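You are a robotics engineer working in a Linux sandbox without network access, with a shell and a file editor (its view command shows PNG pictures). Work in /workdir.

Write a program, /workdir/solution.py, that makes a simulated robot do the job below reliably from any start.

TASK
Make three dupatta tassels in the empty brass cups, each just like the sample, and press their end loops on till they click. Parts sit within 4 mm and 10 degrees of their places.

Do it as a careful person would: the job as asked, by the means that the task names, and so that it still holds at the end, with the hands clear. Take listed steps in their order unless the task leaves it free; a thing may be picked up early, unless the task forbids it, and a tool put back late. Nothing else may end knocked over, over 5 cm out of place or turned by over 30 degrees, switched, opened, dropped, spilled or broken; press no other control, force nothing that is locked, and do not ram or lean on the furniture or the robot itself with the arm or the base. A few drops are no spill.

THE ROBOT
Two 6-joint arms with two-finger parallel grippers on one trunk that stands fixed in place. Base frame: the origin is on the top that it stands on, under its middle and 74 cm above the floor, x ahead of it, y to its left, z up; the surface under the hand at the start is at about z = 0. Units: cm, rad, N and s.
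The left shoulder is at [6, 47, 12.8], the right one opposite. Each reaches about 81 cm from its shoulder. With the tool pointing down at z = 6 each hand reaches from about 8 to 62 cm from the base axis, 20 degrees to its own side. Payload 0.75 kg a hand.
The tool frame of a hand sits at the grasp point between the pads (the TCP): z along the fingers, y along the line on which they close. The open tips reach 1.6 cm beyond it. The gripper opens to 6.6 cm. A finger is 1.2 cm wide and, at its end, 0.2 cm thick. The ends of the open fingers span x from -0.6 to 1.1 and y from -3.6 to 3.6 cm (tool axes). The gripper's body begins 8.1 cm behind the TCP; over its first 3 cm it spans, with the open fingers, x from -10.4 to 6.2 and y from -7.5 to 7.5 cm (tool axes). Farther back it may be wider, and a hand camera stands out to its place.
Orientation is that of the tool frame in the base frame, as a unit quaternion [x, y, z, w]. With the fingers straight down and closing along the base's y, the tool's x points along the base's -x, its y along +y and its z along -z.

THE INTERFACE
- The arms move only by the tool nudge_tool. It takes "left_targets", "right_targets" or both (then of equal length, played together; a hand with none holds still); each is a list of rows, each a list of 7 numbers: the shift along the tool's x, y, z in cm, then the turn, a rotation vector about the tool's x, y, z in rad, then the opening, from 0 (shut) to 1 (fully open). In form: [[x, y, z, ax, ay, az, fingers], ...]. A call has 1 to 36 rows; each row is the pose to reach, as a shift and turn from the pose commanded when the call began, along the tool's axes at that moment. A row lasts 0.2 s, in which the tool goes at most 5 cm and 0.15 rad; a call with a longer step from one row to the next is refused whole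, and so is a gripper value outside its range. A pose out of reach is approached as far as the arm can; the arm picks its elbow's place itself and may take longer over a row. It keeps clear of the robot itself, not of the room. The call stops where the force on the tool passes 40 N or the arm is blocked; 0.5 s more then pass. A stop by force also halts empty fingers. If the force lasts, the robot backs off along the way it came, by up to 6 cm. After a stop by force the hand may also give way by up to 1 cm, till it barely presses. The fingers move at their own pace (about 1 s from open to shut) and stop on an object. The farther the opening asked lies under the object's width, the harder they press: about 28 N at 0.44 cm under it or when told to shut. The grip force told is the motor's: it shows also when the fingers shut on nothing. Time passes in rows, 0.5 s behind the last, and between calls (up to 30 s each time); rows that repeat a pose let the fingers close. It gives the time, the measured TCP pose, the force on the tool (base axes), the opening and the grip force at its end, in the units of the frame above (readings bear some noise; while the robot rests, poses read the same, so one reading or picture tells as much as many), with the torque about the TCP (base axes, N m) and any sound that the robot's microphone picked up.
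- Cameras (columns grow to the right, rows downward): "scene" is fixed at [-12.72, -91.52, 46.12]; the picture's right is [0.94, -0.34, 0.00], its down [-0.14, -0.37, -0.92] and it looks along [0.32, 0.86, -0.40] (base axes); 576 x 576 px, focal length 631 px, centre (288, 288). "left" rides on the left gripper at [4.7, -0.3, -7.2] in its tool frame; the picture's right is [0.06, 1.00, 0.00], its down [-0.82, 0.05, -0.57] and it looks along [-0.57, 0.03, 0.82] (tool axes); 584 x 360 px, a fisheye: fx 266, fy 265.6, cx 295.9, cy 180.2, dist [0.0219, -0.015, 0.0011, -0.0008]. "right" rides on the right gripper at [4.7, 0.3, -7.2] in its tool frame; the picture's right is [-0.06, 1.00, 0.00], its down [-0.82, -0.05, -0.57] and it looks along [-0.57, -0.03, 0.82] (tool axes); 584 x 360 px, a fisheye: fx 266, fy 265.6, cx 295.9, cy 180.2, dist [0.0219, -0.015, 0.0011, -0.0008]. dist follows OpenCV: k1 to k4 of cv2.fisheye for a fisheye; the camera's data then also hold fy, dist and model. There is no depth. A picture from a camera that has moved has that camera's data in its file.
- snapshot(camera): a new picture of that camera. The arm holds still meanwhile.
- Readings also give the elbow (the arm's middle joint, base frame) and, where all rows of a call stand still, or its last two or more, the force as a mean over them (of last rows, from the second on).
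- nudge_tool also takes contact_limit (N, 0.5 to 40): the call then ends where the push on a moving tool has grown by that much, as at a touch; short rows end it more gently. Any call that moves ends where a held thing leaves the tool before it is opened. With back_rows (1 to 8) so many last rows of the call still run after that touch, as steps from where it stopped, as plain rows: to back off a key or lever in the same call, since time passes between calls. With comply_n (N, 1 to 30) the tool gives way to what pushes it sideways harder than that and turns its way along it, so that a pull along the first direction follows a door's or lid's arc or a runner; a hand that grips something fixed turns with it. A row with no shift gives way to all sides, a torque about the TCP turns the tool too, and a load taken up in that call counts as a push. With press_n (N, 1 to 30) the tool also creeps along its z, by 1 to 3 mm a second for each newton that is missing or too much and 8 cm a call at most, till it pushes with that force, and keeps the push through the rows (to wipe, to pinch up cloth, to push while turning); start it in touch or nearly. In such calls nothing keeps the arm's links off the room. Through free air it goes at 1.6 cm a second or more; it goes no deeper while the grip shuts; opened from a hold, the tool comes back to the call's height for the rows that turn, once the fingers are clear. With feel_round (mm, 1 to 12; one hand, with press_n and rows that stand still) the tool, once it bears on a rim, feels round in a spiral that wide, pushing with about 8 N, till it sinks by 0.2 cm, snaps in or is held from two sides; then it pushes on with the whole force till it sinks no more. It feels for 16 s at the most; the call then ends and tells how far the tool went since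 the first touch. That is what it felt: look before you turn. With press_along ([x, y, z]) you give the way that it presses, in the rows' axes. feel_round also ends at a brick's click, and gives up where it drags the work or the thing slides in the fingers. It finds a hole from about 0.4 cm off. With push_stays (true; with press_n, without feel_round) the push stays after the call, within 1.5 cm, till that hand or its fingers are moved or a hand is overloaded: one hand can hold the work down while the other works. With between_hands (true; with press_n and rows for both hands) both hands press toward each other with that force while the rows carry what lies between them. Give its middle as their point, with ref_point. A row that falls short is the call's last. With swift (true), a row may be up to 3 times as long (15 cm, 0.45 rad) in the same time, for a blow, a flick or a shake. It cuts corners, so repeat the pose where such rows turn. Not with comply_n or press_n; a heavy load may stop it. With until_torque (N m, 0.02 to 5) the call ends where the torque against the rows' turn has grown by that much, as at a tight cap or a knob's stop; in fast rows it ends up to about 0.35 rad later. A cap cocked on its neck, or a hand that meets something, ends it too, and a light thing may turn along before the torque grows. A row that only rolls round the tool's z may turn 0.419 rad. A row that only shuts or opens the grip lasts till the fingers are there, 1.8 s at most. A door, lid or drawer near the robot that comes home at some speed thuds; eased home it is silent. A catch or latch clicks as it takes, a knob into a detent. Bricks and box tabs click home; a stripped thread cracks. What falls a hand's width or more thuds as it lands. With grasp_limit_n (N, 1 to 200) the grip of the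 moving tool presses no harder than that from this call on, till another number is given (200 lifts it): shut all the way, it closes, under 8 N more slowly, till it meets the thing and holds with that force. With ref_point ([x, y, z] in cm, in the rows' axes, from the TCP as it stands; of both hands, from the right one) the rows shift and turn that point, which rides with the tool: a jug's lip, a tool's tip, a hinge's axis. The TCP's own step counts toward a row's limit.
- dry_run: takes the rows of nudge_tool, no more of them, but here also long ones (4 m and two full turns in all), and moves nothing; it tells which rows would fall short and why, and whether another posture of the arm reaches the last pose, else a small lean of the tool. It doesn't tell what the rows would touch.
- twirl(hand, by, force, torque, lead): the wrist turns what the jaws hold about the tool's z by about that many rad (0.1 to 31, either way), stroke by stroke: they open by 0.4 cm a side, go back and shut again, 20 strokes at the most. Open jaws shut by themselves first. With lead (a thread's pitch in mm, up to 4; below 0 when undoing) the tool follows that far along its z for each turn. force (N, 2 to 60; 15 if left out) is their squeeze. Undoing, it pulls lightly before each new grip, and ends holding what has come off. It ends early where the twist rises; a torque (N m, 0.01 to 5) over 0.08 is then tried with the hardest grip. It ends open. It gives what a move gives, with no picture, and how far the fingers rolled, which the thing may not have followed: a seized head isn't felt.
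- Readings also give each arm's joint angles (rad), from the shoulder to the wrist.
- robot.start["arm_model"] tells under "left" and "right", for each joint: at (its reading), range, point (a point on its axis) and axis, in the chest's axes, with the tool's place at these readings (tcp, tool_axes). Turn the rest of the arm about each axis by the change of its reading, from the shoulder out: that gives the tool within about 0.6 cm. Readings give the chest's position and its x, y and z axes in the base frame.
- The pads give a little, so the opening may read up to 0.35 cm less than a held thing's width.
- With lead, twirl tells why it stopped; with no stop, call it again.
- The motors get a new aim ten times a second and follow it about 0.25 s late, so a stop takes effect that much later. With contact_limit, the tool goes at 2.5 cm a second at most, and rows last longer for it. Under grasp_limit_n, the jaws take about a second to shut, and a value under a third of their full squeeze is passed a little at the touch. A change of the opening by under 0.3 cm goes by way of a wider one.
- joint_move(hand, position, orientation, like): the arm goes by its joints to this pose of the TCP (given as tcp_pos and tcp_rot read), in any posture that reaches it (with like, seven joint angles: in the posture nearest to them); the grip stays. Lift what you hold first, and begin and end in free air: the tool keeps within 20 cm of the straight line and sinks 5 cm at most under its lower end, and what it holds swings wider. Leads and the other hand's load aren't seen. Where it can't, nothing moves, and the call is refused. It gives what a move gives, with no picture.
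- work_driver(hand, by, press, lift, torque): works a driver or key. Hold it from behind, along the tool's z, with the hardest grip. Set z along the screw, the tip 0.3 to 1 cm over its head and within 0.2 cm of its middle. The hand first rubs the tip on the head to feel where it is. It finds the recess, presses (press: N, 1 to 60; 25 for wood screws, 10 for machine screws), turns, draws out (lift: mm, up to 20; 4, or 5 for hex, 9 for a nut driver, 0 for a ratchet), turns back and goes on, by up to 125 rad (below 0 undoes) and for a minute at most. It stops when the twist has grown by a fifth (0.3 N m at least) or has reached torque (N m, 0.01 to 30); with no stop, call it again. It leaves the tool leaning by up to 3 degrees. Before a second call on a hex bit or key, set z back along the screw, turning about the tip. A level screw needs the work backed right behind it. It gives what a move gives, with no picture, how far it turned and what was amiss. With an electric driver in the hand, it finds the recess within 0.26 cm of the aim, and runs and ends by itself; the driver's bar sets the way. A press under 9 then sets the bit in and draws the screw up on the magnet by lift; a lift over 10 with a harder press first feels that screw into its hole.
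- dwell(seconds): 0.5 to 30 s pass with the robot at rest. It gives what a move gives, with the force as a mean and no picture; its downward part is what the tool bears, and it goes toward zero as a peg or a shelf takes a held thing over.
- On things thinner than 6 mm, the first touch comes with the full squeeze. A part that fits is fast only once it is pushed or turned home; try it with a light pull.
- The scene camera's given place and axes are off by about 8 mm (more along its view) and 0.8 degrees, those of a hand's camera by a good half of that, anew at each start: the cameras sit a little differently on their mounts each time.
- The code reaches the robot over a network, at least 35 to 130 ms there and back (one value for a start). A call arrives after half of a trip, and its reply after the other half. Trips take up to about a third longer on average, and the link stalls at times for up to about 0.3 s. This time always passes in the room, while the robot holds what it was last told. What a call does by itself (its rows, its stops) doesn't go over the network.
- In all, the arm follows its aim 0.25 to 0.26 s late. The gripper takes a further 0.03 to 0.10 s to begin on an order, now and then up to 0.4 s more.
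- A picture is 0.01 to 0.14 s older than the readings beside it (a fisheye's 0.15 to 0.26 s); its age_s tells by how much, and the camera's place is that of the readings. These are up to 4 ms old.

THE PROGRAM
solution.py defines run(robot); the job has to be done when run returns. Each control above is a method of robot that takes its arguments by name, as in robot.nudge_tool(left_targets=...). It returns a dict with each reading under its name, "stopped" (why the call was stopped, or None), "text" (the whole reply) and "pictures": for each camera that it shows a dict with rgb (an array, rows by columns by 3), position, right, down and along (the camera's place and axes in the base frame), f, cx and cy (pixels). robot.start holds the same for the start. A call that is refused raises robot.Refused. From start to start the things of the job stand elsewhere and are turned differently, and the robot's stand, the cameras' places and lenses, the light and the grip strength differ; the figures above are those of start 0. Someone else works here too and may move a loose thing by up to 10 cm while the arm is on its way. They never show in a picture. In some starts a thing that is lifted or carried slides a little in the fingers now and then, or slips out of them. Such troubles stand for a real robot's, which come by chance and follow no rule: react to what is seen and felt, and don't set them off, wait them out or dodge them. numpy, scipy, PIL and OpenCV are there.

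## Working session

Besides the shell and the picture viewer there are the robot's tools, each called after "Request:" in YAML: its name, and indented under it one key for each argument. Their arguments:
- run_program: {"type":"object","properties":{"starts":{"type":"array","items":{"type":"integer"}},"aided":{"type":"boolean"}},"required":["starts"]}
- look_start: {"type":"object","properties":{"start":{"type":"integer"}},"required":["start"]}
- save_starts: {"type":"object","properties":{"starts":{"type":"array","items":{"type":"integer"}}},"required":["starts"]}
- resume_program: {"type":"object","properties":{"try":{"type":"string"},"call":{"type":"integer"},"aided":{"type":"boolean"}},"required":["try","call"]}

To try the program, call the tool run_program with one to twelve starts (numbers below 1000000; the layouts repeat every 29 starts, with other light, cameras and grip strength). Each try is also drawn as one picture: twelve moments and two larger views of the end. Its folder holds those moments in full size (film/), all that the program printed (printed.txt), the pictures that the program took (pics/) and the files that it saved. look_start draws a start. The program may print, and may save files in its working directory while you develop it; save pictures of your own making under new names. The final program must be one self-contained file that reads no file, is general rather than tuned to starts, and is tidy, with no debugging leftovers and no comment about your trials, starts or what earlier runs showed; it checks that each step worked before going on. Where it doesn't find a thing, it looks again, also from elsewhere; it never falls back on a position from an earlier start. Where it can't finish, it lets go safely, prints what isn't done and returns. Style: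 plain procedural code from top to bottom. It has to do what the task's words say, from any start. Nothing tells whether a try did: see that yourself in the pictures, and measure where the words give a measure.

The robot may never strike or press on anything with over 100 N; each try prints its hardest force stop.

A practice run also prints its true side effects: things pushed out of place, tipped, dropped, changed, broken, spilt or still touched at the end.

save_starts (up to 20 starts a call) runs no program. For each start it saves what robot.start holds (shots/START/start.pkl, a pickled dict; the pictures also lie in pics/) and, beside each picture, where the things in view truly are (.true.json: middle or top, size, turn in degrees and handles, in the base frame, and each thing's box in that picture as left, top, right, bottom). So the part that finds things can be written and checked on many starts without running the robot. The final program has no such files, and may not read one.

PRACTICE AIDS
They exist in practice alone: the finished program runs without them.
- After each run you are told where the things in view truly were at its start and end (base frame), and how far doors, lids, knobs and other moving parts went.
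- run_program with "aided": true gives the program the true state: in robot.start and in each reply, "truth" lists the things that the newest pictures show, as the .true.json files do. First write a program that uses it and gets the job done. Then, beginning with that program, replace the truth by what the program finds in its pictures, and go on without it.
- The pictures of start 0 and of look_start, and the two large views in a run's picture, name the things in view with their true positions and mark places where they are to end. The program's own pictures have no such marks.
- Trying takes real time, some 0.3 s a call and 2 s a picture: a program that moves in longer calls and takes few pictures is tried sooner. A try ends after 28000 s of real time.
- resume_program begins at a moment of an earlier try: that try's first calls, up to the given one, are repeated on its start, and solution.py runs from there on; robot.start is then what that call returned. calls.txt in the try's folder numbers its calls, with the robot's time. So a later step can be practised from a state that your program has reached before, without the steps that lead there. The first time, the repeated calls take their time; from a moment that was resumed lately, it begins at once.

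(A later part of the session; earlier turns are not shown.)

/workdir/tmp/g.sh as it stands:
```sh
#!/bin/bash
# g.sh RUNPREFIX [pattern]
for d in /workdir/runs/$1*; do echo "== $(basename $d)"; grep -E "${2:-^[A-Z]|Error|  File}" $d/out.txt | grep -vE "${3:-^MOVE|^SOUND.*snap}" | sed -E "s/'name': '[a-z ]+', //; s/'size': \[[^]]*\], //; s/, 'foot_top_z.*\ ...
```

Request:
run_program:
  starts: [24,25,26,27,28,30,38,31,34,35,36,51]
  aided: true

```text
start 24: the program ran to its end; ended at 900 s after 628 calls; force stops 0; side effects: none; picture: runs/021_start24/film.png
truly, at the start (base frame, cm): silk tassel middle [11.9, 26.9, 7.2], turned -66.0 degrees; bell cap middle [17.6, -36.8, 1.2], turned 159.0 degrees; large bead middle [9.5, -18.0, 1.2], turned 69.0 degrees; pearl bead middle [37.6, -18.4, 0.8], turned -22.0 degrees; silk tassel middle [14.3, 21.6, 7.2], turned -66.0 degrees; bell cap middle [19.8, -14.4, 0.8], turned -149.0 degrees; large bead middle [32.7, -16.8, 1.2], turned 76.0 degrees; pearl bead middle [34.1, -50.3, 0.8], turned -130.0 degrees; silk tassel middle [16.7, 16.4, 7.2], turned -66.0 degrees; bell cap middle [31.2, -38.6, 1.2], turned 145.0 degrees; large bead middle [10.9, -10.4, 1.2], turned -96.0 degrees; pearl bead middle [45.7, -11.0, 0.8], turned 94.0 degrees; end loop middle [38.7, -36.0, 1.3], turned -167.0 degrees; end loop middle [29.1, -53.9, 1.3], turned -92.0 degrees; end loop middle [16.6, -24.0, 1.7], turned 163.0 degrees; ball of yarn middle [48.1, -41.9, 4.7], turned -97.0 degrees
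truly, at the end (base frame, cm): silk tassel middle [27.5, -5.0, 8.2], turned -61.0 degrees; bell cap middle [27.4, -4.9, 9.2], turned 157.0 degrees; large bead middle [27.4, 1.9, 11.2], turned 49.0 degrees; pearl bead middle [27.5, -12.0, 13.1], turned -5.0 degrees; silk tassel middle [27.5, 2.0, 8.2], turned -58.0 degrees; bell cap middle [27.4, 2.0, 9.2], turned -108.0 degrees; large bead middle [27.5, -11.9, 11.2], turned 9.0 degrees; pearl bead middle [27.5, 2.0, 13.1], turned -132.0 degrees; silk tassel middle [27.5, -12.0, 8.2], turned -87.0 degrees; bell cap middle [27.6, -11.9, 9.2], turned -168.0 degrees; large bead middle [27.5, -5.0, 11.2], turned -116.0 degrees; pearl bead middle [27.4, -5.0, 13.1], turned 117.0 degrees; end loop middle [27.5, -12.0, 15.2], turned -89.0 degrees; end loop middle [27.5, 2.0, 15.2], turned -93.0 degrees; end loop middle [27.5, -5.0, 15.2], turned 96.0 degrees; bead tray middle [25.2, -35.3, 0.6], turned -89.0 degrees

start 25: the program ran to its end; ended at 706 s after 497 calls; force stops 0; side effects: none; picture: runs/021_start25/film.png
truly, at the start (base frame, cm): silk tassel middle [45.1, 29.6, 7.2], turned -125.0 degrees; bell cap middle [8.2, -17.6, 0.8], turned 38.0 degrees; large bead middle [23.3, -15.0, 1.6], turned 175.0 degrees; pearl bead middle [10.7, -25.7, 0.8], turned 30.0 degrees; silk tassel middle [41.8, 24.9, 7.2], turned -125.0 degrees; bell cap middle [46.5, -3.9, 0.8], turned -25.0 degrees; large bead middle [32.3, -8.9, 1.2], turned -36.0 degrees; pearl bead middle [43.7, -34.6, 0.8], turned 82.0 degrees; silk tassel middle [38.4, 20.2, 7.2], turned -125.0 degrees; bell cap middle [22.7, 6.3, 0.8], turned 72.0 degrees; large bead middle [24.2, 0.3, 1.2], turned -68.0 degrees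; pearl bead middle [36.8, -47.0, 0.8], turned 135.0 degrees; end loop middle [39.7, -30.3, 1.7], turned -117.0 degrees; end loop middle [36.6, -43.0, 1.3], turned -31.0 degrees; end loop middle [10.7, 2.7, 1.3], turned -144.0 degrees; spare bead middle [28.1, -16.6, 1.6], turned -90.0 degrees
truly, at the end (base frame, cm): silk tassel middle [32.4, 5.0, 8.2], turned -131.0 degrees; bell cap middle [32.5, -2.0, 9.2], turned 17.0 degrees; large bead middle [32.5, 12.0, 11.2], turned -147.0 degrees; pearl bead middle [32.5, 5.1, 13.1], turned -17.0 degrees; silk tassel middle [32.6, 12.1, 8.2], turned -153.0 degrees; bell cap middle [32.5, 5.0, 9.2], turned -9.0 degrees; large bead middle [32.4, -2.0, 11.2], turned -65.0 degrees; pearl bead middle [32.5, -2.0, 13.1], turned 140.0 degrees; silk tassel middle [32.5, -2.1, 8.2], turned -162.0 degrees; bell cap middle [32.5, 12.1, 9.2], turned 83.0 degrees; large bead middle [32.4, 5.0, 11.2], turned -73.0 degrees; pearl bead middle [32.6, 12.1, 13.1], turned 171.0 degrees; end loop middle [32.4, 5.0, 15.2], turned -91.0 degrees; end loop middle [32.5, -2.1, 15.2], turned 88.0 degrees; end loop middle [32.6, 12.1, 15.2], turned -88.0 degrees; spare bead middle [23.3, -33.4, 1.6], turned -90.0 degrees

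start 26: the program ran to its end; ended at 829 s after 571 calls; force stops 0; side effects: none; picture: runs/021_start26/film.png
truly, at the start (base frame, cm): silk tassel middle [30.8, 35.9, 7.2], turned -118.0 degrees; bell cap middle [18.2, -12.9, 0.8], turned 85.0 degrees; large bead middle [15.4, -7.4, 1.2], turned 127.0 degrees; pearl bead middle [17.6, -29.1, 0.8], turned -62.0 degrees; silk tassel middle [28.1, 30.8, 7.2], turned -118.0 degrees; bell cap middle [26.2, -31.6, 1.2], turned -52.0 degrees; large bead middle [9.0, -20.0, 1.2], turned 3.0 degrees; pearl bead middle [23.9, 2.6, 0.8], turned 143.0 degrees; silk tassel middle [25.3, 25.7, 7.2], turned -118.0 degrees; bell cap middle [23.2, 12.7, 0.8], turned 153.0 degrees; large bead middle [42.7, -44.9, 1.2], turned -97.0 degrees; pearl bead middle [36.6, -48.7, 0.8], turned 28.0 degrees; end loop middle [39.4, -25.5, 1.7], turned -56.0 degrees; end loop middle [28.1, -45.4, 1.3], turned -90.0 degrees; end loop middle [15.4, 2.1, 1.3], turned -59.0 degrees; spare bead middle [28.1, -21.6, 1.6], turned -90.0 degrees
truly, at the end (base frame, cm): silk tassel middle [32.5, -7.1, 8.2], turned -132.0 degrees; bell cap middle [32.5, 0.0, 9.2], turned 103.0 degrees; large bead middle [32.5, 7.0, 11.2], turned 150.0 degrees; pearl bead middle [32.5, 0.1, 13.1], turned 3.0 degrees; silk tassel middle [32.5, 0.1, 8.2], turned -128.0 degrees; bell cap middle [32.5, -7.1, 9.2], turned -33.0 degrees; large bead middle [32.5, -7.0, 11.2], turned -25.0 degrees; pearl bead middle [32.5, 7.0, 13.1], turned 154.0 degrees; silk tassel middle [32.4, 7.0, 8.2], turned -127.0 degrees; bell cap middle [32.4, 7.0, 9.2], turned 162.0 degrees; large bead middle [32.6, 0.1, 11.2], turned -10.0 degrees; pearl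 bead middle [32.5, -7.0, 13.1], turned 86.0 degrees; end loop middle [32.5, -7.1, 15.2], turned 87.0 degrees; end loop middle [32.5, 0.1, 15.2], turned 92.0 degrees; end loop middle [32.4, 7.0, 15.2], turned -89.0 degrees; spare bead middle [23.3, -38.4, 1.6], turned -90.0 degrees

start 27: the program ran to its end; ended at 890 s after 593 calls; force stops 0; side effects: none; picture: runs/021_start27/film.png
truly, at the start (base frame, cm): silk tassel middle [33.9, 43.2, 7.2], turned -91.0 degrees; bell cap middle [13.2, -13.1, 0.8], turned -170.0 degrees; large bead middle [35.0, -37.4, 1.2], turned -5.0 degrees; pearl bead middle [36.6, -24.4, 1.2], turned 11.0 degrees; silk tassel middle [33.7, 37.4, 7.2], turned -91.0 degrees; bell cap middle [28.3, -8.5, 1.2], turned -89.0 degrees; large bead middle [26.3, 24.9, 1.2], turned 18.0 degrees; pearl bead middle [28.1, 3.4, 0.8], turned 122.0 degrees; silk tassel middle [33.6, 31.6, 7.2], turned -91.0 degrees; bell cap middle [26.5, 16.5, 0.8], turned -43.0 degrees; large bead middle [14.9, -33.2, 1.2], turned -76.0 degrees; pearl bead middle [12.6, -1.7, 0.8], turned 120.0 degrees; end loop middle [51.5, 4.4, 1.3], turned -29.0 degrees; end loop middle [42.9, -20.0, 1.7], turned 171.0 degrees; end loop middle [32.2, 15.5, 1.3], turned -104.0 degrees; spare bead middle [34.9, -10.0, 1.6], turned -87.0 degrees
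truly, at the end (base frame, cm): silk tassel middle [37.4, 3.0, 8.2], turned -124.0 degrees; bell cap middle [37.5, 17.0, 9.2], turned -132.0 degrees; large bead middle [37.5, 3.1, 11.2], turned 36.0 degrees; pearl bead middle [35.2, -23.2, 1.2], turned 13.0 degrees; silk tassel middle [37.5, 10.0, 8.2], turned -123.0 degrees; bell cap middle [26.5, -7.5, 1.2], turned -89.0 degrees; large bead middle [37.5, 17.0, 11.2], turned 22.0 degrees; pearl bead middle [37.6, 17.0, 13.1], turned 142.0 degrees; silk tassel middle [37.5, 17.0, 8.2], turned -106.0 degrees; bell cap middle [37.5, 3.0, 9.2], turned -59.0 degrees; large bead middle [14.9, -33.2, 1.2], turned -76.0 degrees; pearl bead middle [37.4, 3.1, 13.1], turned 79.0 degrees; end loop middle [37.5, 17.0, 15.2], turned -91.0 degrees; end loop middle [37.4, 3.0, 15.2], turned -85.0 degrees; end loop middle [32.2, 15.5, 1.3], turned -104.0 degrees; tassel stand middle [33.6, 37.4, 1.2], turned -91.0 degrees

start 28: the program ran to its end; ended at 900 s after 616 calls; force stops 0; side effects: workroom basket of yarn yarn ball5 was pushed out of place; picture: runs/021_start28/film.png
truly, at the start (base frame, cm): silk tassel middle [27.2, 45.6, 7.2], turned -130.0 degrees; bell cap middle [37.5, 7.6, 0.8], turned -73.0 degrees; large bead middle [38.1, -29.9, 1.2], turned -121.0 degrees; pearl bead middle [34.1, -39.8, 0.8], turned -156.0 degrees; silk tassel middle [23.4, 41.2, 7.2], turned -130.0 degrees; bell cap middle [7.9, -13.2, 0.8], turned -117.0 degrees; large bead middle [31.1, -22.8, 1.6], turned -25.0 degrees; pearl bead middle [14.7, 9.5, 0.8], turned 151.0 degrees; silk tassel middle [19.7, 36.7, 7.2], turned -130.0 degrees; bell cap middle [39.2, -2.4, 0.8], turned 86.0 degrees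; large bead middle [11.9, -1.1, 1.2], turned 140.0 degrees; pearl bead middle [14.2, -36.3, 0.8], turned -100.0 degrees; end loop middle [45.9, -13.9, 1.3], turned 84.0 degrees; end loop middle [38.4, -24.2, 1.3], turned 100.0 degrees; end loop middle [4.0, -6.9, 1.3], turned 24.0 degrees; spare bead middle [27.9, -11.6, 1.2], turned -90.0 degrees
truly, at the end (base frame, cm): silk tassel middle [27.5, 17.0, 8.2], turned 176.0 degrees; bell cap middle [27.5, 16.9, 9.2], turned -77.0 degrees; large bead middle [27.5, 10.1, 11.2], turned -51.0 degrees; pearl bead middle [27.5, 3.0, 13.1], turned -104.0 degrees; silk tassel middle [27.5, 10.0, 8.2], turned -167.0 degrees; bell cap middle [27.4, 3.0, 9.2], turned -137.0 degrees; large bead middle [27.4, 2.9, 11.2], turned -1.0 degrees; pearl bead middle [27.5, 10.1, 13.1], turned 168.0 degrees; silk tassel middle [27.5, 3.0, 8.2], turned -171.0 degrees; bell cap middle [27.5, 10.0, 9.2], turned 77.0 degrees; large bead middle [27.5, 17.0, 11.2], turned -146.0 degrees; pearl bead middle [27.5, 17.0, 13.1], turned 3.0 degrees; end loop middle [27.5, 17.0, 15.2], turned 90.0 degrees; end loop middle [27.5, 3.0, 15.2], turned 87.0 degrees; end loop middle [27.5, 10.0, 15.2], turned -86.0 degrees; tassel stand middle [23.2, 41.3, 1.2], turned -130.0 degrees

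start 30: the program ran to its end; ended at 735 s after 523 calls; force stops 0; side effects: none; picture: runs/021_start30/film.png
truly, at the start (base frame, cm): silk tassel middle [30.8, 31.3, 7.2], turned -122.0 degrees; bell cap middle [33.5, -13.7, 0.8], turned 58.0 degrees; large bead middle [6.9, -18.9, 1.2], turned 115.0 degrees; pearl bead middle [19.3, -11.5, 0.8], turned 5.0 degrees; silk tassel middle [27.8, 26.4, 7.2], turned -122.0 degrees; bell cap middle [9.2, -28.9, 0.8], turned 133.0 degrees; large bead middle [21.7, -47.8, 1.2], turned 80.0 degrees; pearl bead middle [35.0, 10.2, 0.8], turned 106.0 degrees; silk tassel middle [24.7, 21.5, 7.2], turned -122.0 degrees; bell cap middle [45.4, -1.5, 0.8], turned -109.0 degrees; large bead middle [39.2, -1.6, 1.2], turned 157.0 degrees; pearl bead middle [23.9, -37.5, 1.2], turned -34.0 degrees; end loop middle [37.6, -25.4, 1.3], turned 153.0 degrees; end loop middle [30.4, -48.7, 1.3], turned -173.0 degrees; end loop middle [16.0, -7.5, 1.3], turned -80.0 degrees; ball of yarn middle [53.1, -44.5, 10.5], turned -73.0 degrees
truly, at the end (base frame, cm): silk tassel middle [27.5, -7.1, 8.2], turned -144.0 degrees; bell cap middle [27.5, -7.2, 9.2], turned 61.0 degrees; large bead middle [27.6, -0.1, 11.2], turned 90.0 degrees; pearl bead middle [27.6, -7.1, 13.1], turned 0.0 degrees; silk tassel middle [27.6, 0.0, 8.2], turned -129.0 degrees; bell cap middle [27.6, 0.1, 9.2], turned 157.0 degrees; large bead middle [27.6, -7.0, 11.2], turned -128.0 degrees; pearl bead middle [27.6, -0.1, 13.1], turned 62.0 degrees; silk tassel middle [27.5, 7.1, 8.2], turned -130.0 degrees; bell cap middle [27.5, 7.1, 9.2], turned -118.0 degrees; large bead middle [27.5, 7.0, 11.2], turned 148.0 degrees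; pearl bead middle [27.5, 7.0, 13.1], turned 51.0 degrees; end loop middle [27.5, -7.1, 15.2], turned -95.0 degrees; end loop middle [27.6, 0.0, 15.2], turned -91.0 degrees; end loop middle [27.5, 7.1, 15.2], turned -84.0 degrees; ball of yarn middle [53.1, -44.5, 10.5], turned -73.0 degrees

start 38: the program ran to its end; ended at 764 s after 567 calls; force stops 0; side effects: none; picture: runs/021_start38/film.png
truly, at the start (base frame, cm): silk tassel middle [38.3, 41.3, 7.2], turned -70.0 degrees; bell cap middle [8.5, -33.4, 0.8], turned -173.0 degrees; large bead middle [28.9, -42.9, 1.2], turned 64.0 degrees; pearl bead middle [57.4, -3.2, 0.8], turned 93.0 degrees; silk tassel middle [40.3, 35.9, 7.2], turned -70.0 degrees; bell cap middle [24.2, 0.1, 0.8], turned -138.0 degrees; large bead middle [41.8, 3.9, 1.2], turned 14.0 degrees; pearl bead middle [23.3, -29.1, 1.2], turned 162.0 degrees; silk tassel middle [42.3, 30.4, 7.2], turned -70.0 degrees; bell cap middle [22.8, 8.4, 0.8], turned 131.0 degrees; large bead middle [16.4, -4.0, 1.2], turned 171.0 degrees; pearl bead middle [42.5, -0.7, 0.8], turned 157.0 degrees; end loop middle [39.9, -27.3, 1.7], turned -105.0 degrees; end loop middle [40.1, -41.3, 1.3], turned 121.0 degrees; end loop middle [23.5, -6.8, 1.3], turned 66.0 degrees; spare bead middle [32.9, -16.6, 1.2], turned -90.0 degrees
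truly, at the end (base frame, cm): silk tassel middle [32.5, -1.9, 8.2], turned -123.0 degrees; bell cap middle [32.5, -1.9, 9.2], turned -120.0 degrees; large bead middle [32.6, -1.9, 11.2], turned 113.0 degrees; pearl bead middle [32.5, 12.1, 13.1], turned 118.0 degrees; silk tassel middle [32.4, 5.0, 8.2], turned -109.0 degrees; bell cap middle [32.4, 5.0, 9.2], turned -144.0 degrees; large bead middle [32.5, 12.0, 11.2], turned -1.0 degrees; pearl bead middle [32.5, -2.0, 13.1], turned 159.0 degrees; silk tassel middle [32.5, 12.0, 8.2], turned -98.0 degrees; bell cap middle [32.5, 12.1, 9.2], turned 134.0 degrees; large bead middle [32.5, 5.0, 11.2], turned 156.0 degrees; pearl bead middle [32.4, 5.1, 13.1], turned -176.0 degrees; end loop middle [32.4, 5.0, 15.2], turned -82.0 degrees; end loop middle [32.5, -1.9, 15.2], turned 86.0 degrees; end loop middle [32.5, 12.0, 15.2], turned 91.0 degrees; spare bead middle [23.3, -33.4, 1.6], turned -90.0 degrees

start 31: the program ran to its end; ended at 860 s after 606 calls; force stops 0; side effects: none; picture: runs/021_start31/film.png
truly, at the start (base frame, cm): silk tassel middle [40.1, 38.5, 7.2], turned -78.0 degrees; bell cap middle [23.1, 7.1, 0.8], turned 127.0 degrees; large bead middle [52.9, -16.6, 1.2], turned -23.0 degrees; pearl bead middle [37.7, -7.3, 0.8], turned -152.0 degrees; silk tassel middle [41.2, 32.8, 7.2], turned -78.0 degrees; bell cap middle [17.7, -21.5, 0.8], turned -151.0 degrees; large bead middle [25.9, -6.5, 1.2], turned -120.0 degrees; pearl bead middle [17.7, -1.8, 0.8], turned -154.0 degrees; silk tassel middle [42.4, 27.1, 7.2], turned -78.0 degrees; bell cap middle [40.0, -0.9, 0.8], turned 55.0 degrees; large bead middle [22.3, -42.5, 1.2], turned 55.0 degrees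; pearl bead middle [31.8, -22.9, 1.2], turned 85.0 degrees; end loop middle [32.6, -39.7, 1.3], turned -8.0 degrees; end loop middle [43.2, -45.3, 1.3], turned 135.0 degrees; end loop middle [23.6, -21.7, 1.7], turned -66.0 degrees; spare bead middle [32.9, -16.6, 1.2], turned -90.0 degrees
truly, at the end (base frame, cm): silk tassel middle [32.5, -2.0, 8.2], turned -128.0 degrees; bell cap middle [32.4, 12.1, 9.2], turned 140.0 degrees; large bead middle [32.4, 5.0, 11.2], turned 27.0 degrees; pearl bead middle [32.5, -2.0, 13.1], turned 171.0 degrees; silk tassel middle [32.5, 5.0, 8.2], turned -110.0 degrees; bell cap middle [32.4, 5.1, 9.2], turned -92.0 degrees; large bead middle [32.4, 12.0, 11.2], turned -134.0 degrees; pearl bead middle [32.4, 12.1, 13.1], turned -131.0 degrees; silk tassel middle [32.4, 12.1, 8.2], turned -131.0 degrees; bell cap middle [32.4, -2.1, 9.2], turned 60.0 degrees; large bead middle [32.5, -2.0, 11.2], turned 9.0 degrees; pearl bead middle [32.5, 5.0, 13.1], turned 106.0 degrees; end loop middle [32.4, 12.1, 15.2], turned 90.0 degrees; end loop middle [32.5, 5.0, 15.2], turned -89.0 degrees; end loop middle [32.5, -2.0, 15.2], turned -90.0 degrees; spare bead middle [23.3, -33.4, 1.6], turned -90.0 degrees

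start 34: the program ran to its end; ended at 772 s after 548 calls; force stops 0; side effects: none; picture: runs/021_start34/film.png
truly, at the start (base frame, cm): silk tassel middle [19.5, 39.9, 7.2], turned -117.0 degrees; bell cap middle [-2.4, -18.9, 0.8], turned 41.0 degrees; large bead middle [13.0, -24.8, 1.2], turned 102.0 degrees; pearl bead middle [25.8, -43.0, 0.8], turned -170.0 degrees; silk tassel middle [16.8, 34.7, 7.2], turned -117.0 degrees; bell cap middle [38.1, -1.7, 0.8], turned -82.0 degrees; large bead middle [20.6, 5.0, 1.2], turned 145.0 degrees; pearl bead middle [45.2, -12.9, 0.8], turned 100.0 degrees; silk tassel middle [14.2, 29.5, 7.2], turned -117.0 degrees; bell cap middle [38.7, 12.3, 0.8], turned 124.0 degrees; large bead middle [37.7, -34.3, 1.2], turned -58.0 degrees; pearl bead middle [6.9, -28.2, 0.8], turned -53.0 degrees; end loop middle [32.7, -22.8, 1.7], turned -90.0 degrees; end loop middle [25.1, -27.5, 1.7], turned 62.0 degrees; end loop middle [16.5, -10.7, 1.7], turned -131.0 degrees; spare bead middle [27.9, -11.6, 1.2], turned -90.0 degrees
truly, at the end (base frame, cm): silk tassel middle [27.4, 17.0, 8.2], turned -142.0 degrees; bell cap middle [27.4, 2.9, 9.2], turned 1.0 degrees; large bead middle [27.5, 3.0, 11.2], turned 171.0 degrees; pearl bead middle [27.5, 3.0, 13.1], turned -144.0 degrees; silk tassel middle [27.6, 10.0, 8.2], turned -99.0 degrees; bell cap middle [27.4, 17.0, 9.2], turned -81.0 degrees; large bead middle [27.4, 17.1, 11.2], turned 146.0 degrees; pearl bead middle [27.4, 17.0, 13.1], turned 103.0 degrees; silk tassel middle [27.5, 3.0, 8.2], turned -103.0 degrees; bell cap middle [27.5, 9.9, 9.2], turned 112.0 degrees; large bead middle [27.6, 10.0, 11.2], turned 51.0 degrees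; pearl bead middle [27.6, 10.0, 13.1], turned 178.0 degrees; end loop middle [27.6, 10.0, 15.2], turned -87.0 degrees; end loop middle [27.5, 3.0, 15.2], turned 92.0 degrees; end loop middle [27.5, 17.0, 15.2], turned -86.0 degrees; ball of yarn middle [53.1, -34.5, 10.5], turned -73.0 degrees

start 35: the program ran to its end; ended at 711 s after 510 calls; force stops 0; side effects: none; picture: runs/021_start35/film.png
truly, at the start (base frame, cm): silk tassel middle [18.1, 37.5, 7.2], turned -63.0 degrees; bell cap middle [33.8, -21.5, 1.2], turned 177.0 degrees; large bead middle [39.5, -33.8, 1.2], turned 6.0 degrees; pearl bead middle [45.3, -3.6, 0.8], turned 118.0 degrees; silk tassel middle [20.8, 32.3, 7.2], turned -63.0 degrees; bell cap middle [21.2, -22.8, 0.8], turned 53.0 degrees; large bead middle [52.5, 13.4, 1.2], turned 112.0 degrees; pearl bead middle [57.4, -2.9, 0.8], turned -116.0 degrees; silk tassel middle [23.4, 27.2, 7.2], turned -63.0 degrees; bell cap middle [20.7, -35.5, 0.8], turned 17.0 degrees; large bead middle [21.9, -5.1, 1.2], turned -59.0 degrees; pearl bead middle [32.8, -3.5, 0.8], turned 149.0 degrees; end loop middle [38.0, -20.7, 1.7], turned -89.0 degrees; end loop middle [39.9, -42.3, 1.3], turned 32.0 degrees; end loop middle [18.4, 8.0, 1.3], turned -14.0 degrees; spare bead middle [33.1, -11.6, 1.6], turned -90.0 degrees
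truly, at the end (base frame, cm): silk tassel middle [37.4, 17.0, 8.2], turned -67.0 degrees; bell cap middle [37.5, 2.9, 9.2], turned -168.0 degrees; large bead middle [37.5, 3.0, 11.2], turned -31.0 degrees; pearl bead middle [37.5, 17.0, 13.1], turned 142.0 degrees; silk tassel middle [37.5, 3.0, 8.2], turned -88.0 degrees; bell cap middle [37.5, 17.0, 9.2], turned 107.0 degrees; large bead middle [37.4, 9.9, 11.2], turned 71.0 degrees; pearl bead middle [37.4, 10.0, 13.1], turned -97.0 degrees; silk tassel middle [37.4, 10.0, 8.2], turned -65.0 degrees; bell cap middle [37.5, 10.0, 9.2], turned 151.0 degrees; large bead middle [37.4, 17.0, 11.2], turned -29.0 degrees; pearl bead middle [37.5, 3.0, 13.1], turned -178.0 degrees; end loop middle [37.5, 3.0, 15.2], turned -90.0 degrees; end loop middle [37.4, 10.0, 15.2], turned 90.0 degrees; end loop middle [37.4, 17.0, 15.2], turned 97.0 degrees; spare bead middle [28.3, -28.4, 1.6], turned -90.0 degrees

start 36: the program ran to its end; ended at 700 s after 527 calls; force stops 0; side effects: none; picture: runs/021_start36/film.png
truly, at the start (base frame, cm): silk tassel middle [26.3, 30.1, 7.2], turned -58.0 degrees; bell cap middle [6.4, -14.9, 0.8], turned -149.0 degrees; large bead middle [36.0, -44.7, 1.6], turned 136.0 degrees; pearl bead middle [32.1, -33.6, 1.2], turned -112.0 degrees; silk tassel middle [29.3, 25.2, 7.2], turned -58.0 degrees; bell cap middle [34.3, -52.7, 0.8], turned 177.0 degrees; large bead middle [22.8, 0.0, 1.2], turned 133.0 degrees; pearl bead middle [19.0, -6.3, 0.8], turned -26.0 degrees; silk tassel middle [32.4, 20.3, 7.2], turned -58.0 degrees; bell cap middle [40.9, -14.9, 0.8], turned 80.0 degrees; large bead middle [39.2, -34.4, 1.6], turned 17.0 degrees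; pearl bead middle [44.6, -6.3, 0.8], turned -37.0 degrees; end loop middle [21.2, -52.4, 1.3], turned -82.0 degrees; end loop middle [23.8, -9.5, 1.3], turned 155.0 degrees; spare bead middle [32.9, -26.6, 1.2], turned -90.0 degrees; spare bead middle [28.1, -26.6, 1.6], turned -90.0 degrees
truly, at the end (base frame, cm): silk tassel middle [32.5, -12.0, 8.2], turned -82.0 degrees; bell cap middle [32.5, -12.0, 9.2], turned 177.0 degrees; large bead middle [32.4, -5.0, 11.2], turned 114.0 degrees; pearl bead middle [32.4, 2.1, 13.1], turned -76.0 degrees; silk tassel middle [32.5, -5.0, 8.2], turned -77.0 degrees; bell cap middle [32.4, 2.1, 9.2], turned -110.0 degrees; large bead middle [32.5, 2.0, 11.2], turned 142.0 degrees; pearl bead middle [32.4, -4.9, 13.1], turned -12.0 degrees; silk tassel middle [32.5, 2.0, 8.2], turned -73.0 degrees; bell cap middle [32.5, -4.9, 9.2], turned 57.0 degrees; large bead middle [32.5, -12.0, 11.2], turned 79.0 degrees; pearl bead middle [32.5, -11.9, 13.1], turned -15.0 degrees; end loop middle [32.5, -5.0, 15.2], turned 87.0 degrees; end loop middle [32.5, -12.0, 15.2], turned -83.0 degrees; end loop middle [32.5, 2.0, 15.2], turned 91.0 degrees; spare bead middle [23.3, -43.4, 1.6], turned -90.0 degrees

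start 51: the program ran to its end; ended at 702 s after 521 calls; force stops 0; side effects: none; picture: runs/021_start51/film.png
truly, at the start (base frame, cm): silk tassel middle [33.7, 46.7, 7.2], turned -90.0 degrees; bell cap middle [40.7, -9.4, 1.2], turned -69.0 degrees; large bead middle [26.1, -15.0, 1.6], turned 91.0 degrees; pearl bead middle [25.8, -23.7, 1.2], turned 155.0 degrees; silk tassel middle [33.7, 40.9, 7.2], turned -90.0 degrees; bell cap middle [19.2, 10.9, 0.8], turned 136.0 degrees; large bead middle [48.1, -1.7, 1.2], turned 130.0 degrees; pearl bead middle [40.5, -0.9, 0.8], turned -18.0 degrees; silk tassel middle [33.7, 35.1, 7.2], turned -90.0 degrees; bell cap middle [49.5, 7.2, 0.8], turned -160.0 degrees; large bead middle [40.0, 16.5, 1.2], turned -113.0 degrees; pearl bead middle [10.8, -18.1, 0.8], turned 68.0 degrees; end loop middle [30.1, -16.0, 1.7], turned -63.0 degrees; end loop middle [32.1, -34.8, 1.3], turned -70.0 degrees; end loop middle [10.0, -2.9, 1.3], turned 86.0 degrees; spare bead middle [33.9, -10.2, 1.2], turned -85.0 degrees
truly, at the end (base frame, cm): silk tassel middle [32.4, 3.0, 8.2], turned -137.0 degrees; bell cap middle [32.4, 2.9, 9.2], turned -10.0 degrees; large bead middle [32.5, 3.0, 11.2], turned 124.0 degrees; pearl bead middle [32.5, 2.9, 13.1], turned -179.0 degrees; silk tassel middle [32.6, 10.1, 8.2], turned -116.0 degrees; bell cap middle [32.6, 10.1, 9.2], turned 153.0 degrees; large bead middle [32.5, 17.1, 11.2], turned 131.0 degrees; pearl bead middle [32.5, 10.0, 13.1], turned -18.0 degrees; silk tassel middle [32.5, 17.1, 8.2], turned -117.0 degrees; bell cap middle [32.4, 17.1, 9.2], turned 132.0 degrees; large bead middle [32.5, 10.0, 11.2], turned -125.0 degrees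; pearl bead middle [32.5, 17.0, 13.1], turned 105.0 degrees; end loop middle [32.5, 17.1, 15.2], turned -92.0 degrees; end loop middle [32.4, 3.0, 15.2], turned -89.0 degrees; end loop middle [32.6, 10.1, 15.2], turned 87.0 degrees; tassel stand middle [33.7, 40.9, 1.2], turned -90.0 degrees
```

```bash
cd /workdir; W=170 tmp/g.sh 021 'TROUBLE|MISSED|TURNED|RENEW|LOAD NOT|CAME ALONG|thud|DONE|Error|Looking' | head -120
```

```text
== 021_start24
TROUBLE a cap is not where it was 358.2 call 223 pic 72
TURNED pearl 15 | T-e [-0.23 0.07 0.21] tilt 0 call 436 pic 123
MISSED pearl [-0.18 -0.13 -1.08] | T-e [-0.23 0.07 0.21] tilt 0 call 436 pic 123
TURNED pearl 13 | T-e [-0.28 0.03 0.04] tilt 0 call 440 pic 125
TURNED pearl 14 | T-e [-0.32 0.16 0.06] tilt 3 call 455 pic 127
TROUBLE a loop's ring stands otherwise than it seemed 849.0 call 589 pic 159
LOAD NOT SEEN 0.28888888888888886 | T-e [-0.29 0.67 0.35] tilt 3 call 608 pic 163
DONE [5, 5, 5]
== 021_start25
RENEW right [-0. -0. -0.03 -0. 0.02 0. ] call 347 pic 90
DONE [5, 5, 5]
== 021_start26
TROUBLE a loop is not where it was 650.4 call 470 pic 114
TROUBLE a loop is not where it was 727.2 call 512 pic 126
LOAD NOT SEEN None | T-e [-0.36 0.01 0.08] tilt 0 call 532 pic 133
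LOAD NOT SEEN None | T-e [-0.09 -0.01 0.08] tilt 1 call 535 pic 134
DONE [5, 5, 5]
== 021_start27
TROUBLE a cap is not where it was 246.4 call 172 pic 50
MISSED cap [0.03 0.08 0.02] | T-e [0.46 0.53 0.08] tilt 1 call 210 pic 60
RENEW right [-0. 0.01 -0.03 0. 0.02 0. ] call 214 pic 62
MISSED cap [ 0.06 0.01 -0.53] | T-e [0.42 0.6 0.03] tilt 1 call 228 pic 64
TROUBLE the fingers did not close on the cap 377.6 call 266 pic 72
TROUBLE the fingers did not close on the cap 396.2 call 280 pic 75
TROUBLE a cap is not where it was 407.2 call 285 pic 76
TROUBLE the fingers did not close on the cap 457.4 call 308 pic 83
TROUBLE a cap is not where it was 468.1 call 313 pic 84
TROUBLE a cap is not where it was 505.4 call 327 pic 89
TROUBLE the cap has slipped out of the fingers 556.1 call 353 pic 97
MISSED bead [ 0.06 0.02 -0.54] | T-e [ 0.51 0.62 -0.01] tilt 0 call 380 pic 103
TROUBLE a pearl is not where it was 697.7 call 467 pic 123
MISSED pearl [ 0.02 0.06 -0.06] | T-e [0.46 0.59 0.06] tilt 0 call 496 pic 131
TROUBLE a loop is not where it was 813.0 call 553 pic 144
DONE [5, 1, 5]
== 021_start28
TURNED pearl 27 | T-e [-0.25 -0.08 0.06] tilt 0 call 414 pic 101
TROUBLE the pearl has turned too far in the fingers 568.5 call 414 pic 101
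RENEW right [ 0. 0.01 -0.03 -0. 0.02 -0.01] call 424 pic 102
MISSED loop [-0.37 0.17 -1.17] | T-e [-0.37 0.29 0.07] tilt 34 call 518 pic 124
TURNED loop 28 | T-e [-0.29 0.09 -0.01] tilt 34 call 521 pic 125
TROUBLE the loop has turned too far in the fingers 739.7 call 521 pic 125
DONE [5, 5, 5]
== 021_start30
DONE [5, 5, 5]
== 021_start31
TROUBLE a bead is not where it was 393.6 call 265 pic 71
TURNED bead 20 | T-e [-0.59 0.29 0.26] tilt 19 call 285 pic 78
MISSED bead [-0.04 -0. -0.31] | T-e [-0.52 0.25 0.26] tilt 2 call 299 pic 80
MISSED bead [-0.01 -0.04 -0.3 ] | T-e [-0.56 0.18 0.24] tilt 2 call 319 pic 84
MISSED bead [-0.15 -0.26 -0.35] | T-e [-0.49 0.21 0.29] tilt 2 call 335 pic 88
TROUBLE a loop's ring stands otherwise than it seemed 769.1 call 546 pic 138
DONE [5, 5, 5]
== 021_start34
TROUBLE a loop's ring stands otherwise than it seemed 681.5 call 492 pic 121
DONE [5, 5, 5]
== 021_start35
RENEW right [-0. 0.01 -0.03 0. 0.02 0.01] call 508 pic 125
DONE [5, 5, 5]
== 021_start36
TROUBLE a pearl is not where it was 526.7 call 400 pic 99
DONE [5, 5, 5]
== 021_start38
MISSED bead [-0.02 -0. 0.13] | T-e [-0.16 -0.18 0.12] tilt 0 call 273 pic 74
TURNED bead 14 | T-e [ 0. 0.12 -0.21] tilt 17 call 312 pic 84
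DONE [5, 5, 5]
== 021_start51
TURNED tassel 6 | T-e [ 0.29 -0.35 0.36] tilt 0 call 94 pic 33
TROUBLE a pearl is not where it was 522.9 call 390 pic 99
DONE [5, 5, 5]
```

```bash
cd /workdir; grep -v '^travel\|   sink\|   centre' runs/021_start27/out.txt | grep -B22 -A22 -m1 "^TROUBLE" | cut -c1-200
```

```text
   sight cap (0.89, 1.0, 0.012, array([ 0.16, -0.75, -0.59], dtype=float32))
  located [-0.01 -0.01 -0.  ] | T-e [0.61 0.34 0.  ] tilt 0
  gripped 2.35 off [-0.04  0.21 -0.2 ] moved [-0.24 -0.03 -0.03]
  grasp | T-e [0.62 0.37 0.03] tilt 0
  load [ 0.03 -0.01  0.01] turned 2 match 0.89 width 2.35 | T-e [0.61 0.3  0.05] tilt 1
  load [-0.    0.01 -0.  ] turned 1 match 0.87 width 2.35 | T-e [0.25 0.55 0.06] tilt 0
   sight tassel (1.0, 0.45, -0.008, array([ 0.92,  0.3 , -1.23], dtype=float32))
  located [-0.01  0.01  0.  ] | T-e [ 0.25  0.53 -0.05] tilt 0
  tip [ 0.01  0.07 12.9 ] guess [ 0.1  -0.01  0.  ] 1.0 | T-tip [0.34 0.45] tilt 0
  hover [ 0.01  0.04 -0.03] | T-e [0.23 0.48 0.08] tilt 0
  entered [-0.02  0.02 -0.97] | T-e [0.16 0.51 0.07] tilt 0
  load [-0.  0. -0.] turned 2 match 0.84 width 2.35 | T-e [0.16 0.51 0.07] tilt 0
   sight tassel (1.0, 0.48, 0.007, array([ 0.9 ,  0.26, -1.27], dtype=float32))
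  located [ 0.02 -0.02  0.  ] | T-e [ 0.13  0.55 -0.05] tilt 0
  pin moved [ 0.05 -0.06  0.  ]
  seated [-0.1  -0.04  0.09] | T-e [0.25 0.46 0.11] tilt 0
   sight cap (0.92, 1.0, 0.006, array([ 0.17, -0.78, -0.42], dtype=float32))
  located [-0.05  0.04  0.  ] | T-e [ 0.31  0.48 -0.  ] tilt 0
MOVE cap [26.2  16.05 -0.02] to [37.08  9.49  1.8 ] left 18 rooms 2.8 1.3 headings [-56.87 -50.36] 238.5 call 168 pic 48
   sight cap (0.95, 1.0, 0.005, array([ 0.16, -0.75, -0.59], dtype=float32))
  located [0.01 0.08 0.02] | T-e [0.29 0.36 0.  ] tilt 0
   sight cap (0.0, 1.0, 0.005, array([-0.01, -0.01, -0.48], dtype=float32))
TROUBLE a cap is not where it was 246.4 call 172 pic 50
Setback: a cap is not where it was
  candidates cap [(0.98, array([27.19, 10.84,  0.8 ])), (0.34, array([50.25,  4.96,  0.92]))]
  rest 0.96 3
EXAMINED cap [27.19 10.84  0.8 ] (array([27.19, 10.81,  0.8 ]), array([0., 0., 1.])) {'name': 'bell cap', 'centre': [27.6, 11.2, 0.8], 'size': [2.5, 2.5, 1.6], 'yaw': -46.0, 'tilt': 0, 'foot_top_z': [
MOVE cap [27.19 10.81 -0.  ] to [37.02  2.49  1.8 ] right 18 rooms 3.3 4.4 headings [69.87 57.92] 280.1 call 184 pic 54
   sight cap (1.0, 1.0, 0.014, array([ 0.17, -0.74, -0.52], dtype=float32))
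  located [-0.05 -0.1   0.  ] | T-e [ 0.46  0.49 -0.  ] tilt 0
   sight cap (0.96, 1.0, 0.014, array([ 0.17, -0.72, -0.66], dtype=float32))
  located [-0.02 -0.01 -0.  ] | T-e [0.48 0.5  0.  ] tilt 0
   sight cap (0.9, 1.0, 0.015, array([ 0.16, -0.69, -0.67], dtype=float32))
  located [0.01 0.03 0.  ] | T-e [0.47 0.47 0.  ] tilt 0
  gripped 2.55 off [-0.06 -0.61 -0.19] moved [-0.44  0.24 -0.02]
  grasp | T-e [0.42 0.49 0.02] tilt 1
  load [-0.02  0.01 -0.01] turned 3 match 0.95 width 2.56 | T-e [0.36 0.49 0.06] tilt 1
  load [-0. -0. -0.] turned 2 match 0.89 width 2.56 | T-e [0.48 0.55 0.12] tilt 1
   sight tassel (0.89, 0.45, -0.012, array([ 0.74,  0.26, -0.86], dtype=float32))
  located [-0.07  0.15  0.  ] | T-e [ 0.45  0.47 -0.05] tilt 0
  tip [-0.03 -0.11 12.9 ] guess [0.04 0.03 0.  ] 1.0 | T-tip [0.52 0.62] tilt 0
  hover [ 0.05  0.13 -0.07] | T-e [0.43 0.58 0.13] tilt 1
  entered [0.03 0.08 0.02] | T-e [0.46 0.53 0.08] tilt 1
MISSED cap [0.03 0.08 0.02] | T-e [0.46 0.53 0.08] tilt 1 call 210 pic 60
   sight tassel (0.94, 0.45, -0.012, array([ 0.76,  0.26, -0.92], dtype=float32))
```

```bash
cd /workdir; grep -v '^travel' runs/021_start27/out.txt | awk '/^MISSED cap.*call 228/{p=1} p' | awk '/^MOVE cap/{q=1} q' | sed -n 1,125p | cut -c1-190 | sed 's/, dtype=float32//'
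```

```text
MOVE cap [27.76 -9.02  0.34] to [37.08  9.49  1.8 ] left 18 rooms -0.2 1.3 headings [-53.77 -50.36] 362.4 call 254 pic 69
   sight cap (0.92, 1.0, 0.004, array([ 0.11, -0.59, -0.87]))
  located [-0.04  0.05  0.06] | T-e [0.58 0.47 0.  ] tilt 0
   sight cap (0.89, 1.0, -0.0, array([ 0.11, -0.61, -0.97]))
  located [0.03 0.05 0.  ] | T-e [0.55 0.42 0.  ] tilt 0
   sink [-0.09 -0.06  0.43] 0.16
   sink [-0.05 -0.13  0.44] 0.44
   sink [-0.03 -0.16  0.44] 0.66
   centre [-0.02 -0.12  0.44]
   sight cap (0.82, 1.0, -0.001, array([ 0.1 , -0.53, -1.01]))
  located [ 0.02 -0.13  0.  ] | T-e [ 0.53  0.45 -0.  ] tilt 0
  gripped 0.0 off [ 0.24 -0.02  1.16] moved [-0.03  0.11  0.74]
TROUBLE the fingers did not close on the cap 377.6 call 266 pic 72
Setback: the fingers did not close on the cap
MOVE cap [27.77 -9.05  0.4 ] to [37.08  9.49  1.8 ] left 18 rooms -0.2 1.3 headings [-98.78 -50.36] 381.2 call 269 pic 72
   sight cap (0.98, 1.0, 0.016, array([ 0.11, -0.6 , -0.94]))
  located [ 0.37 -0.59 -0.  ] | T-e [0.57 0.44 0.  ] tilt 0
   sight cap (0.94, 1.0, 0.004, array([ 0.12, -0.6 , -0.97]))
  located [0.03 0.04 0.  ] | T-e [ 0.53  0.4  -0.  ] tilt 0
   sink [ 0.02 -0.04  0.46] 0.23
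   sink [ 0.03 -0.17  0.47] 0.49
   centre [-0.01 -0.12  0.46]
   sight cap (0.9, 1.0, 0.01, array([ 0.1 , -0.57, -0.99]))
  located [ 0.01 -0.14 -0.  ] | T-e [ 0.52  0.45 -0.  ] tilt 0
  gripped 0.0 off [0.47 0.11 1.25] moved [-0.09 -0.04  0.87]
TROUBLE the fingers did not close on the cap 396.2 call 280 pic 75
Setback: the fingers did not close on the cap
MOVE cap [28.18 -9.75  0.4 ] to [37.08  9.49  1.8 ] left 18 rooms 0.2 1.3 headings [-23.65 -50.36] 399.7 call 283 pic 75
   sight cap (0.25, 1.0, -0.032, array([ 0.  , -0.2 , -0.94]))
TROUBLE a cap is not where it was 407.2 call 285 pic 76
Setback: a cap is not where it was
  candidates cap [(0.94, array([27.09, -9.64,  1.32]))]
  rest 0.79 3
EXAMINED cap [27.09 -9.64  1.32] (array([26.92, -9.51,  1.2 ]), array([0., 0., 1.])) {'name': 'bell cap', 'centre': [27.4, -9.0, 1.2], 'size': [2.5, 2.5, 1.6], 'yaw': -85.0, 'tilt': 0, 'foot
MOVE cap [26.92 -9.51  0.4 ] to [37.08  9.49  1.8 ] left 18 rooms -0.3 1.3 headings [-129.69  -50.36] 442.5 call 298 pic 80
   sight cap (0.85, 1.0, 0.012, array([ 0.13, -0.65, -0.92]))
  located [-0.    0.05  0.  ] | T-e [ 0.49  0.46 -0.  ] tilt 0
   sight cap (0.94, 1.0, 0.003, array([ 0.14, -0.66, -0.9 ]))
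  located [-0.01  0.04 -0.  ] | T-e [ 0.5   0.42 -0.  ] tilt 0
   sink [-0.07 -0.01  0.44] 0.3
   sink [-0.07 -0.02  0.45] 0.56
   sight cap (0.88, 1.0, 0.01, array([ 0.14, -0.66, -0.95]))
  located [-0.01 -0.04  0.  ] | T-e [ 0.5   0.46 -0.  ] tilt 0
  gripped 0.0 off [ 0.04  0.04 -0.  ] moved [-0.01 -0.03 -0.44]
TROUBLE the fingers did not close on the cap 457.4 call 308 pic 83
Setback: the fingers did not close on the cap
MOVE cap [26.9  -9.46  0.4 ] to [37.08  9.49  1.8 ] left 10 rooms -0.0 2.2 headings [-69.69 -50.36] 461.0 call 311 pic 83
   sight cap (0.12, 1.0, -0.03, array([-0.14,  0.25, -0.61]))
TROUBLE a cap is not where it was 468.1 call 313 pic 84
Setback: a cap is not where it was
  candidates cap [(0.39, array([ 40.74, -19.97,   1.32])), (0.91, array([26.78, -6.64,  0.92])), (0.54, array([33.2 , -8.42,  1.32]))]
  rest 0.78 3
EXAMINED cap [26.78 -6.64  0.92] (array([26.31, -7.19,  0.8 ]), array([ 0., -0., -1.])) {'name': 'bell cap', 'centre': [27.1, -6.3, 1.2], 'size': [2.5, 2.5, 1.6], 'yaw': -95.0, 'tilt': 0, 'f
STAND UP cap [26.31 -7.19  0.  ] [ 0. -0. -1.] right tilt 54 heading 45 call 325 pic 88
   sight cap (0.3, 1.0, -0.034, array([ 0.11, -0.6 , -0.75]))
TROUBLE a cap is not where it was 505.4 call 327 pic 89
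Setback: a cap is not where it was
  candidates cap [(0.37, array([ 40.81, -18.58,   1.32])), (0.95, array([26.81, -6.71,  0.92])), (0.55, array([33.21, -8.44,  1.32]))]
  rest 0.8 3
EXAMINED cap [26.81 -6.71  0.92] (array([26.33, -7.14,  0.8 ]), array([ 0., -0., -1.])) {'name': 'bell cap', 'centre': [27.1, -6.3, 1.2], 'size': [2.5, 2.5, 1.6], 'yaw': -95.0, 'tilt': 0, 'f
STAND UP cap [26.33 -7.14  0.  ] [ 0. -0. -1.] right tilt -40 heading 15 call 338 pic 93
   sight cap (0.9, 1.0, -0.049, array([ 0.13, -0.54, -0.9 ]))
  located [0.57 0.47 0.  ] | T-e [0.2  0.38 0.4 ] tilt 0
   sight cap (0.94, 1.0, -0.059, array([ 0.14, -0.59, -0.89]))
  located [-0.04  0.05  0.  ] | T-e [0.24 0.32 0.4 ] tilt 0
   sink [-0.04 -0.02  0.25] 0
   sink [-0.06  0.    0.11] 0.11
   sink [-0.06  0.01  0.11] 0.2
   sink [-0.06  0.01  0.11] 0.28
   sink [-0.05  0.02  0.1 ] 0.32
   sink [-0.04  0.05  0.08] 0.34
   sight cap (0.91, 1.0, -0.067, array([ 0.11, -0.51, -1.12]))
  located [0.   0.04 0.  ] | T-e [0.34 0.39 0.4 ] tilt 0
  gripped 2.87 off [ 0.08 -0.06  0.24] moved [0.24 0.09 0.05]
  grasp | T-e [-0.1   0.06  0.36] tilt 0
TROUBLE the cap has slipped out of the fingers 556.1 call 353 pic 97
Setback: the cap has slipped out of the fingers
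MOVE bead [ 34.19 -37.9   -0.01] to [37.02  2.49  1.8 ] right 18 rooms 2.9 5.0 headings [17.9  57.92] 560.1 call 356 pic 97
   sight bead (0.95, 1.0, -0.031, array([-0.89,  0.16, -0.21]))
  located [0.03 0.01 0.01] | T-e [0.78 0.48 0.05] tilt 0
   sight bead (0.98, 1.0, -0.014, array([-0.78,  0.13, -0.49]))
  located [-0.02 -0.01  0.  ] | T-e [0.8  0.5  0.05] tilt 0
   sink [ 0.05 -0.01  0.22] 0.02
   sink [-0.04  0.   -0.06] 0
   sight bead (0.99, 1.0, -0.015, array([-0.74,  0.11, -0.62]))
  located [-0.02 -0.01  0.  ] | T-e [0.82 0.5  0.05] tilt 0
  gripped 2.52 off [-0.06 -0.03 -0.06] moved [-0.03  0.01 -0.02]
  grasp | T-e [0.85 0.58 0.07] tilt 0
  load [-0.03 -0.   -0.01] turned 2 match 0.98 width 2.51 | T-e [0.84 0.52 0.01] tilt 0
  load [-0.01  0.01 -0.01] turned 1 match 0.96 width 2.51 | T-e [ 0.47  0.66 -0.07] tilt 0
   sight cap (0.82, 1.0, 0.001, array([ 0.16, -0.7 , -0.45]))
  located [ 0.08 -0.03 -0.  ] | T-e [0.41 0.64 0.  ] tilt 0
  tip [ 0.01 -0.08 12.9 ] guess [ 0.08 -0.03  6.6 ] 1.0 | T-tip [0.47 0.69] tilt 0
   sink [ 0.02 -0.01  0.45] 0.31
   sink [ 0.06  0.   -0.  ] 0.09
  hover [ 0.06  0.   -0.  ] | T-e [0.51 0.63 0.  ] tilt 0
   sink [0.04 0.   1.4 ] 0.2
   sink [ 0.06 -0.02  1.32] 0.33
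   sink [-0.11  0.08  0.93] 0.13
   sink [-0.07 -0.09  0.84] 0.26
   sink [0.09 0.1  0.62] 0.24
   sink [0.09 0.02 0.47] 0.29
   sink [0.06 0.02 0.46] 0.48
  entered [ 0.06  0.02 -0.54] | T-e [ 0.51  0.62 -0.01] tilt 0
MISSED bead [ 0.06  0.02 -0.54] | T-e [ 0.51  0.62 -0.01] tilt 0 call 380 pic 103
   sight cap (0.92, 1.0, -0.022, array([ 0.16, -0.73, -0.49]))
  located [-0.14 -0.23  0.  ] | T-e [ 0.65  0.76 -0.45] tilt 0
  load [-0.    0.01 -0.  ] turned 1 match 0.93 width 2.51 | T-e [0.54 0.63 0.  ] tilt 0
  load [-0.   -0.01 -0.  ] turned 1 match 0.95 width 2.51 | T-e [ 0.49  0.61 -0.03] tilt 0
   sight cap (0.88, 1.0, 0.003, array([ 0.16, -0.68, -0.44]))
  located [ 0.09 -0.04 -0.  ] | T-e [0.49 0.55 0.  ] tilt 0
  tip [ 0.03 -0.02 12.9 ] guess [ 0.09 -0.04  6.6 ] 1.0 | T-tip [0.55 0.53] tilt 0
   sink [-0.11  0.05  0.18] 0
   sink [-0.01  0.05  0.06] 0.06
  hover [-0.01  0.05  0.06] | T-e [ 0.46  0.68 -0.06] tilt 0
   sink [-0.03  0.    1.27] 0.02
   sink [ 0.09 -0.06  0.98] 0
   sink [ 0.02 -0.04  0.98] 0.25
   sink [-0.01 -0.02  0.79] 0.26
   sink [-0.06  0.05  0.21] 0
   sink [ 0.04 -0.04  0.25] 0.25
   sink [ 0.03 -0.06  0.16] 0.36
   sink [ 0.04 -0.01  0.08] 0.36
  entered [ 0.04 -0.01 -0.92] | T-e [ 0.51  0.63 -0.03] tilt 1
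  load [0.   0.02 0.  ] turned 0 match 0.93 width 2.51 | T-e [ 0.53  0.63 -0.02] tilt 1
```

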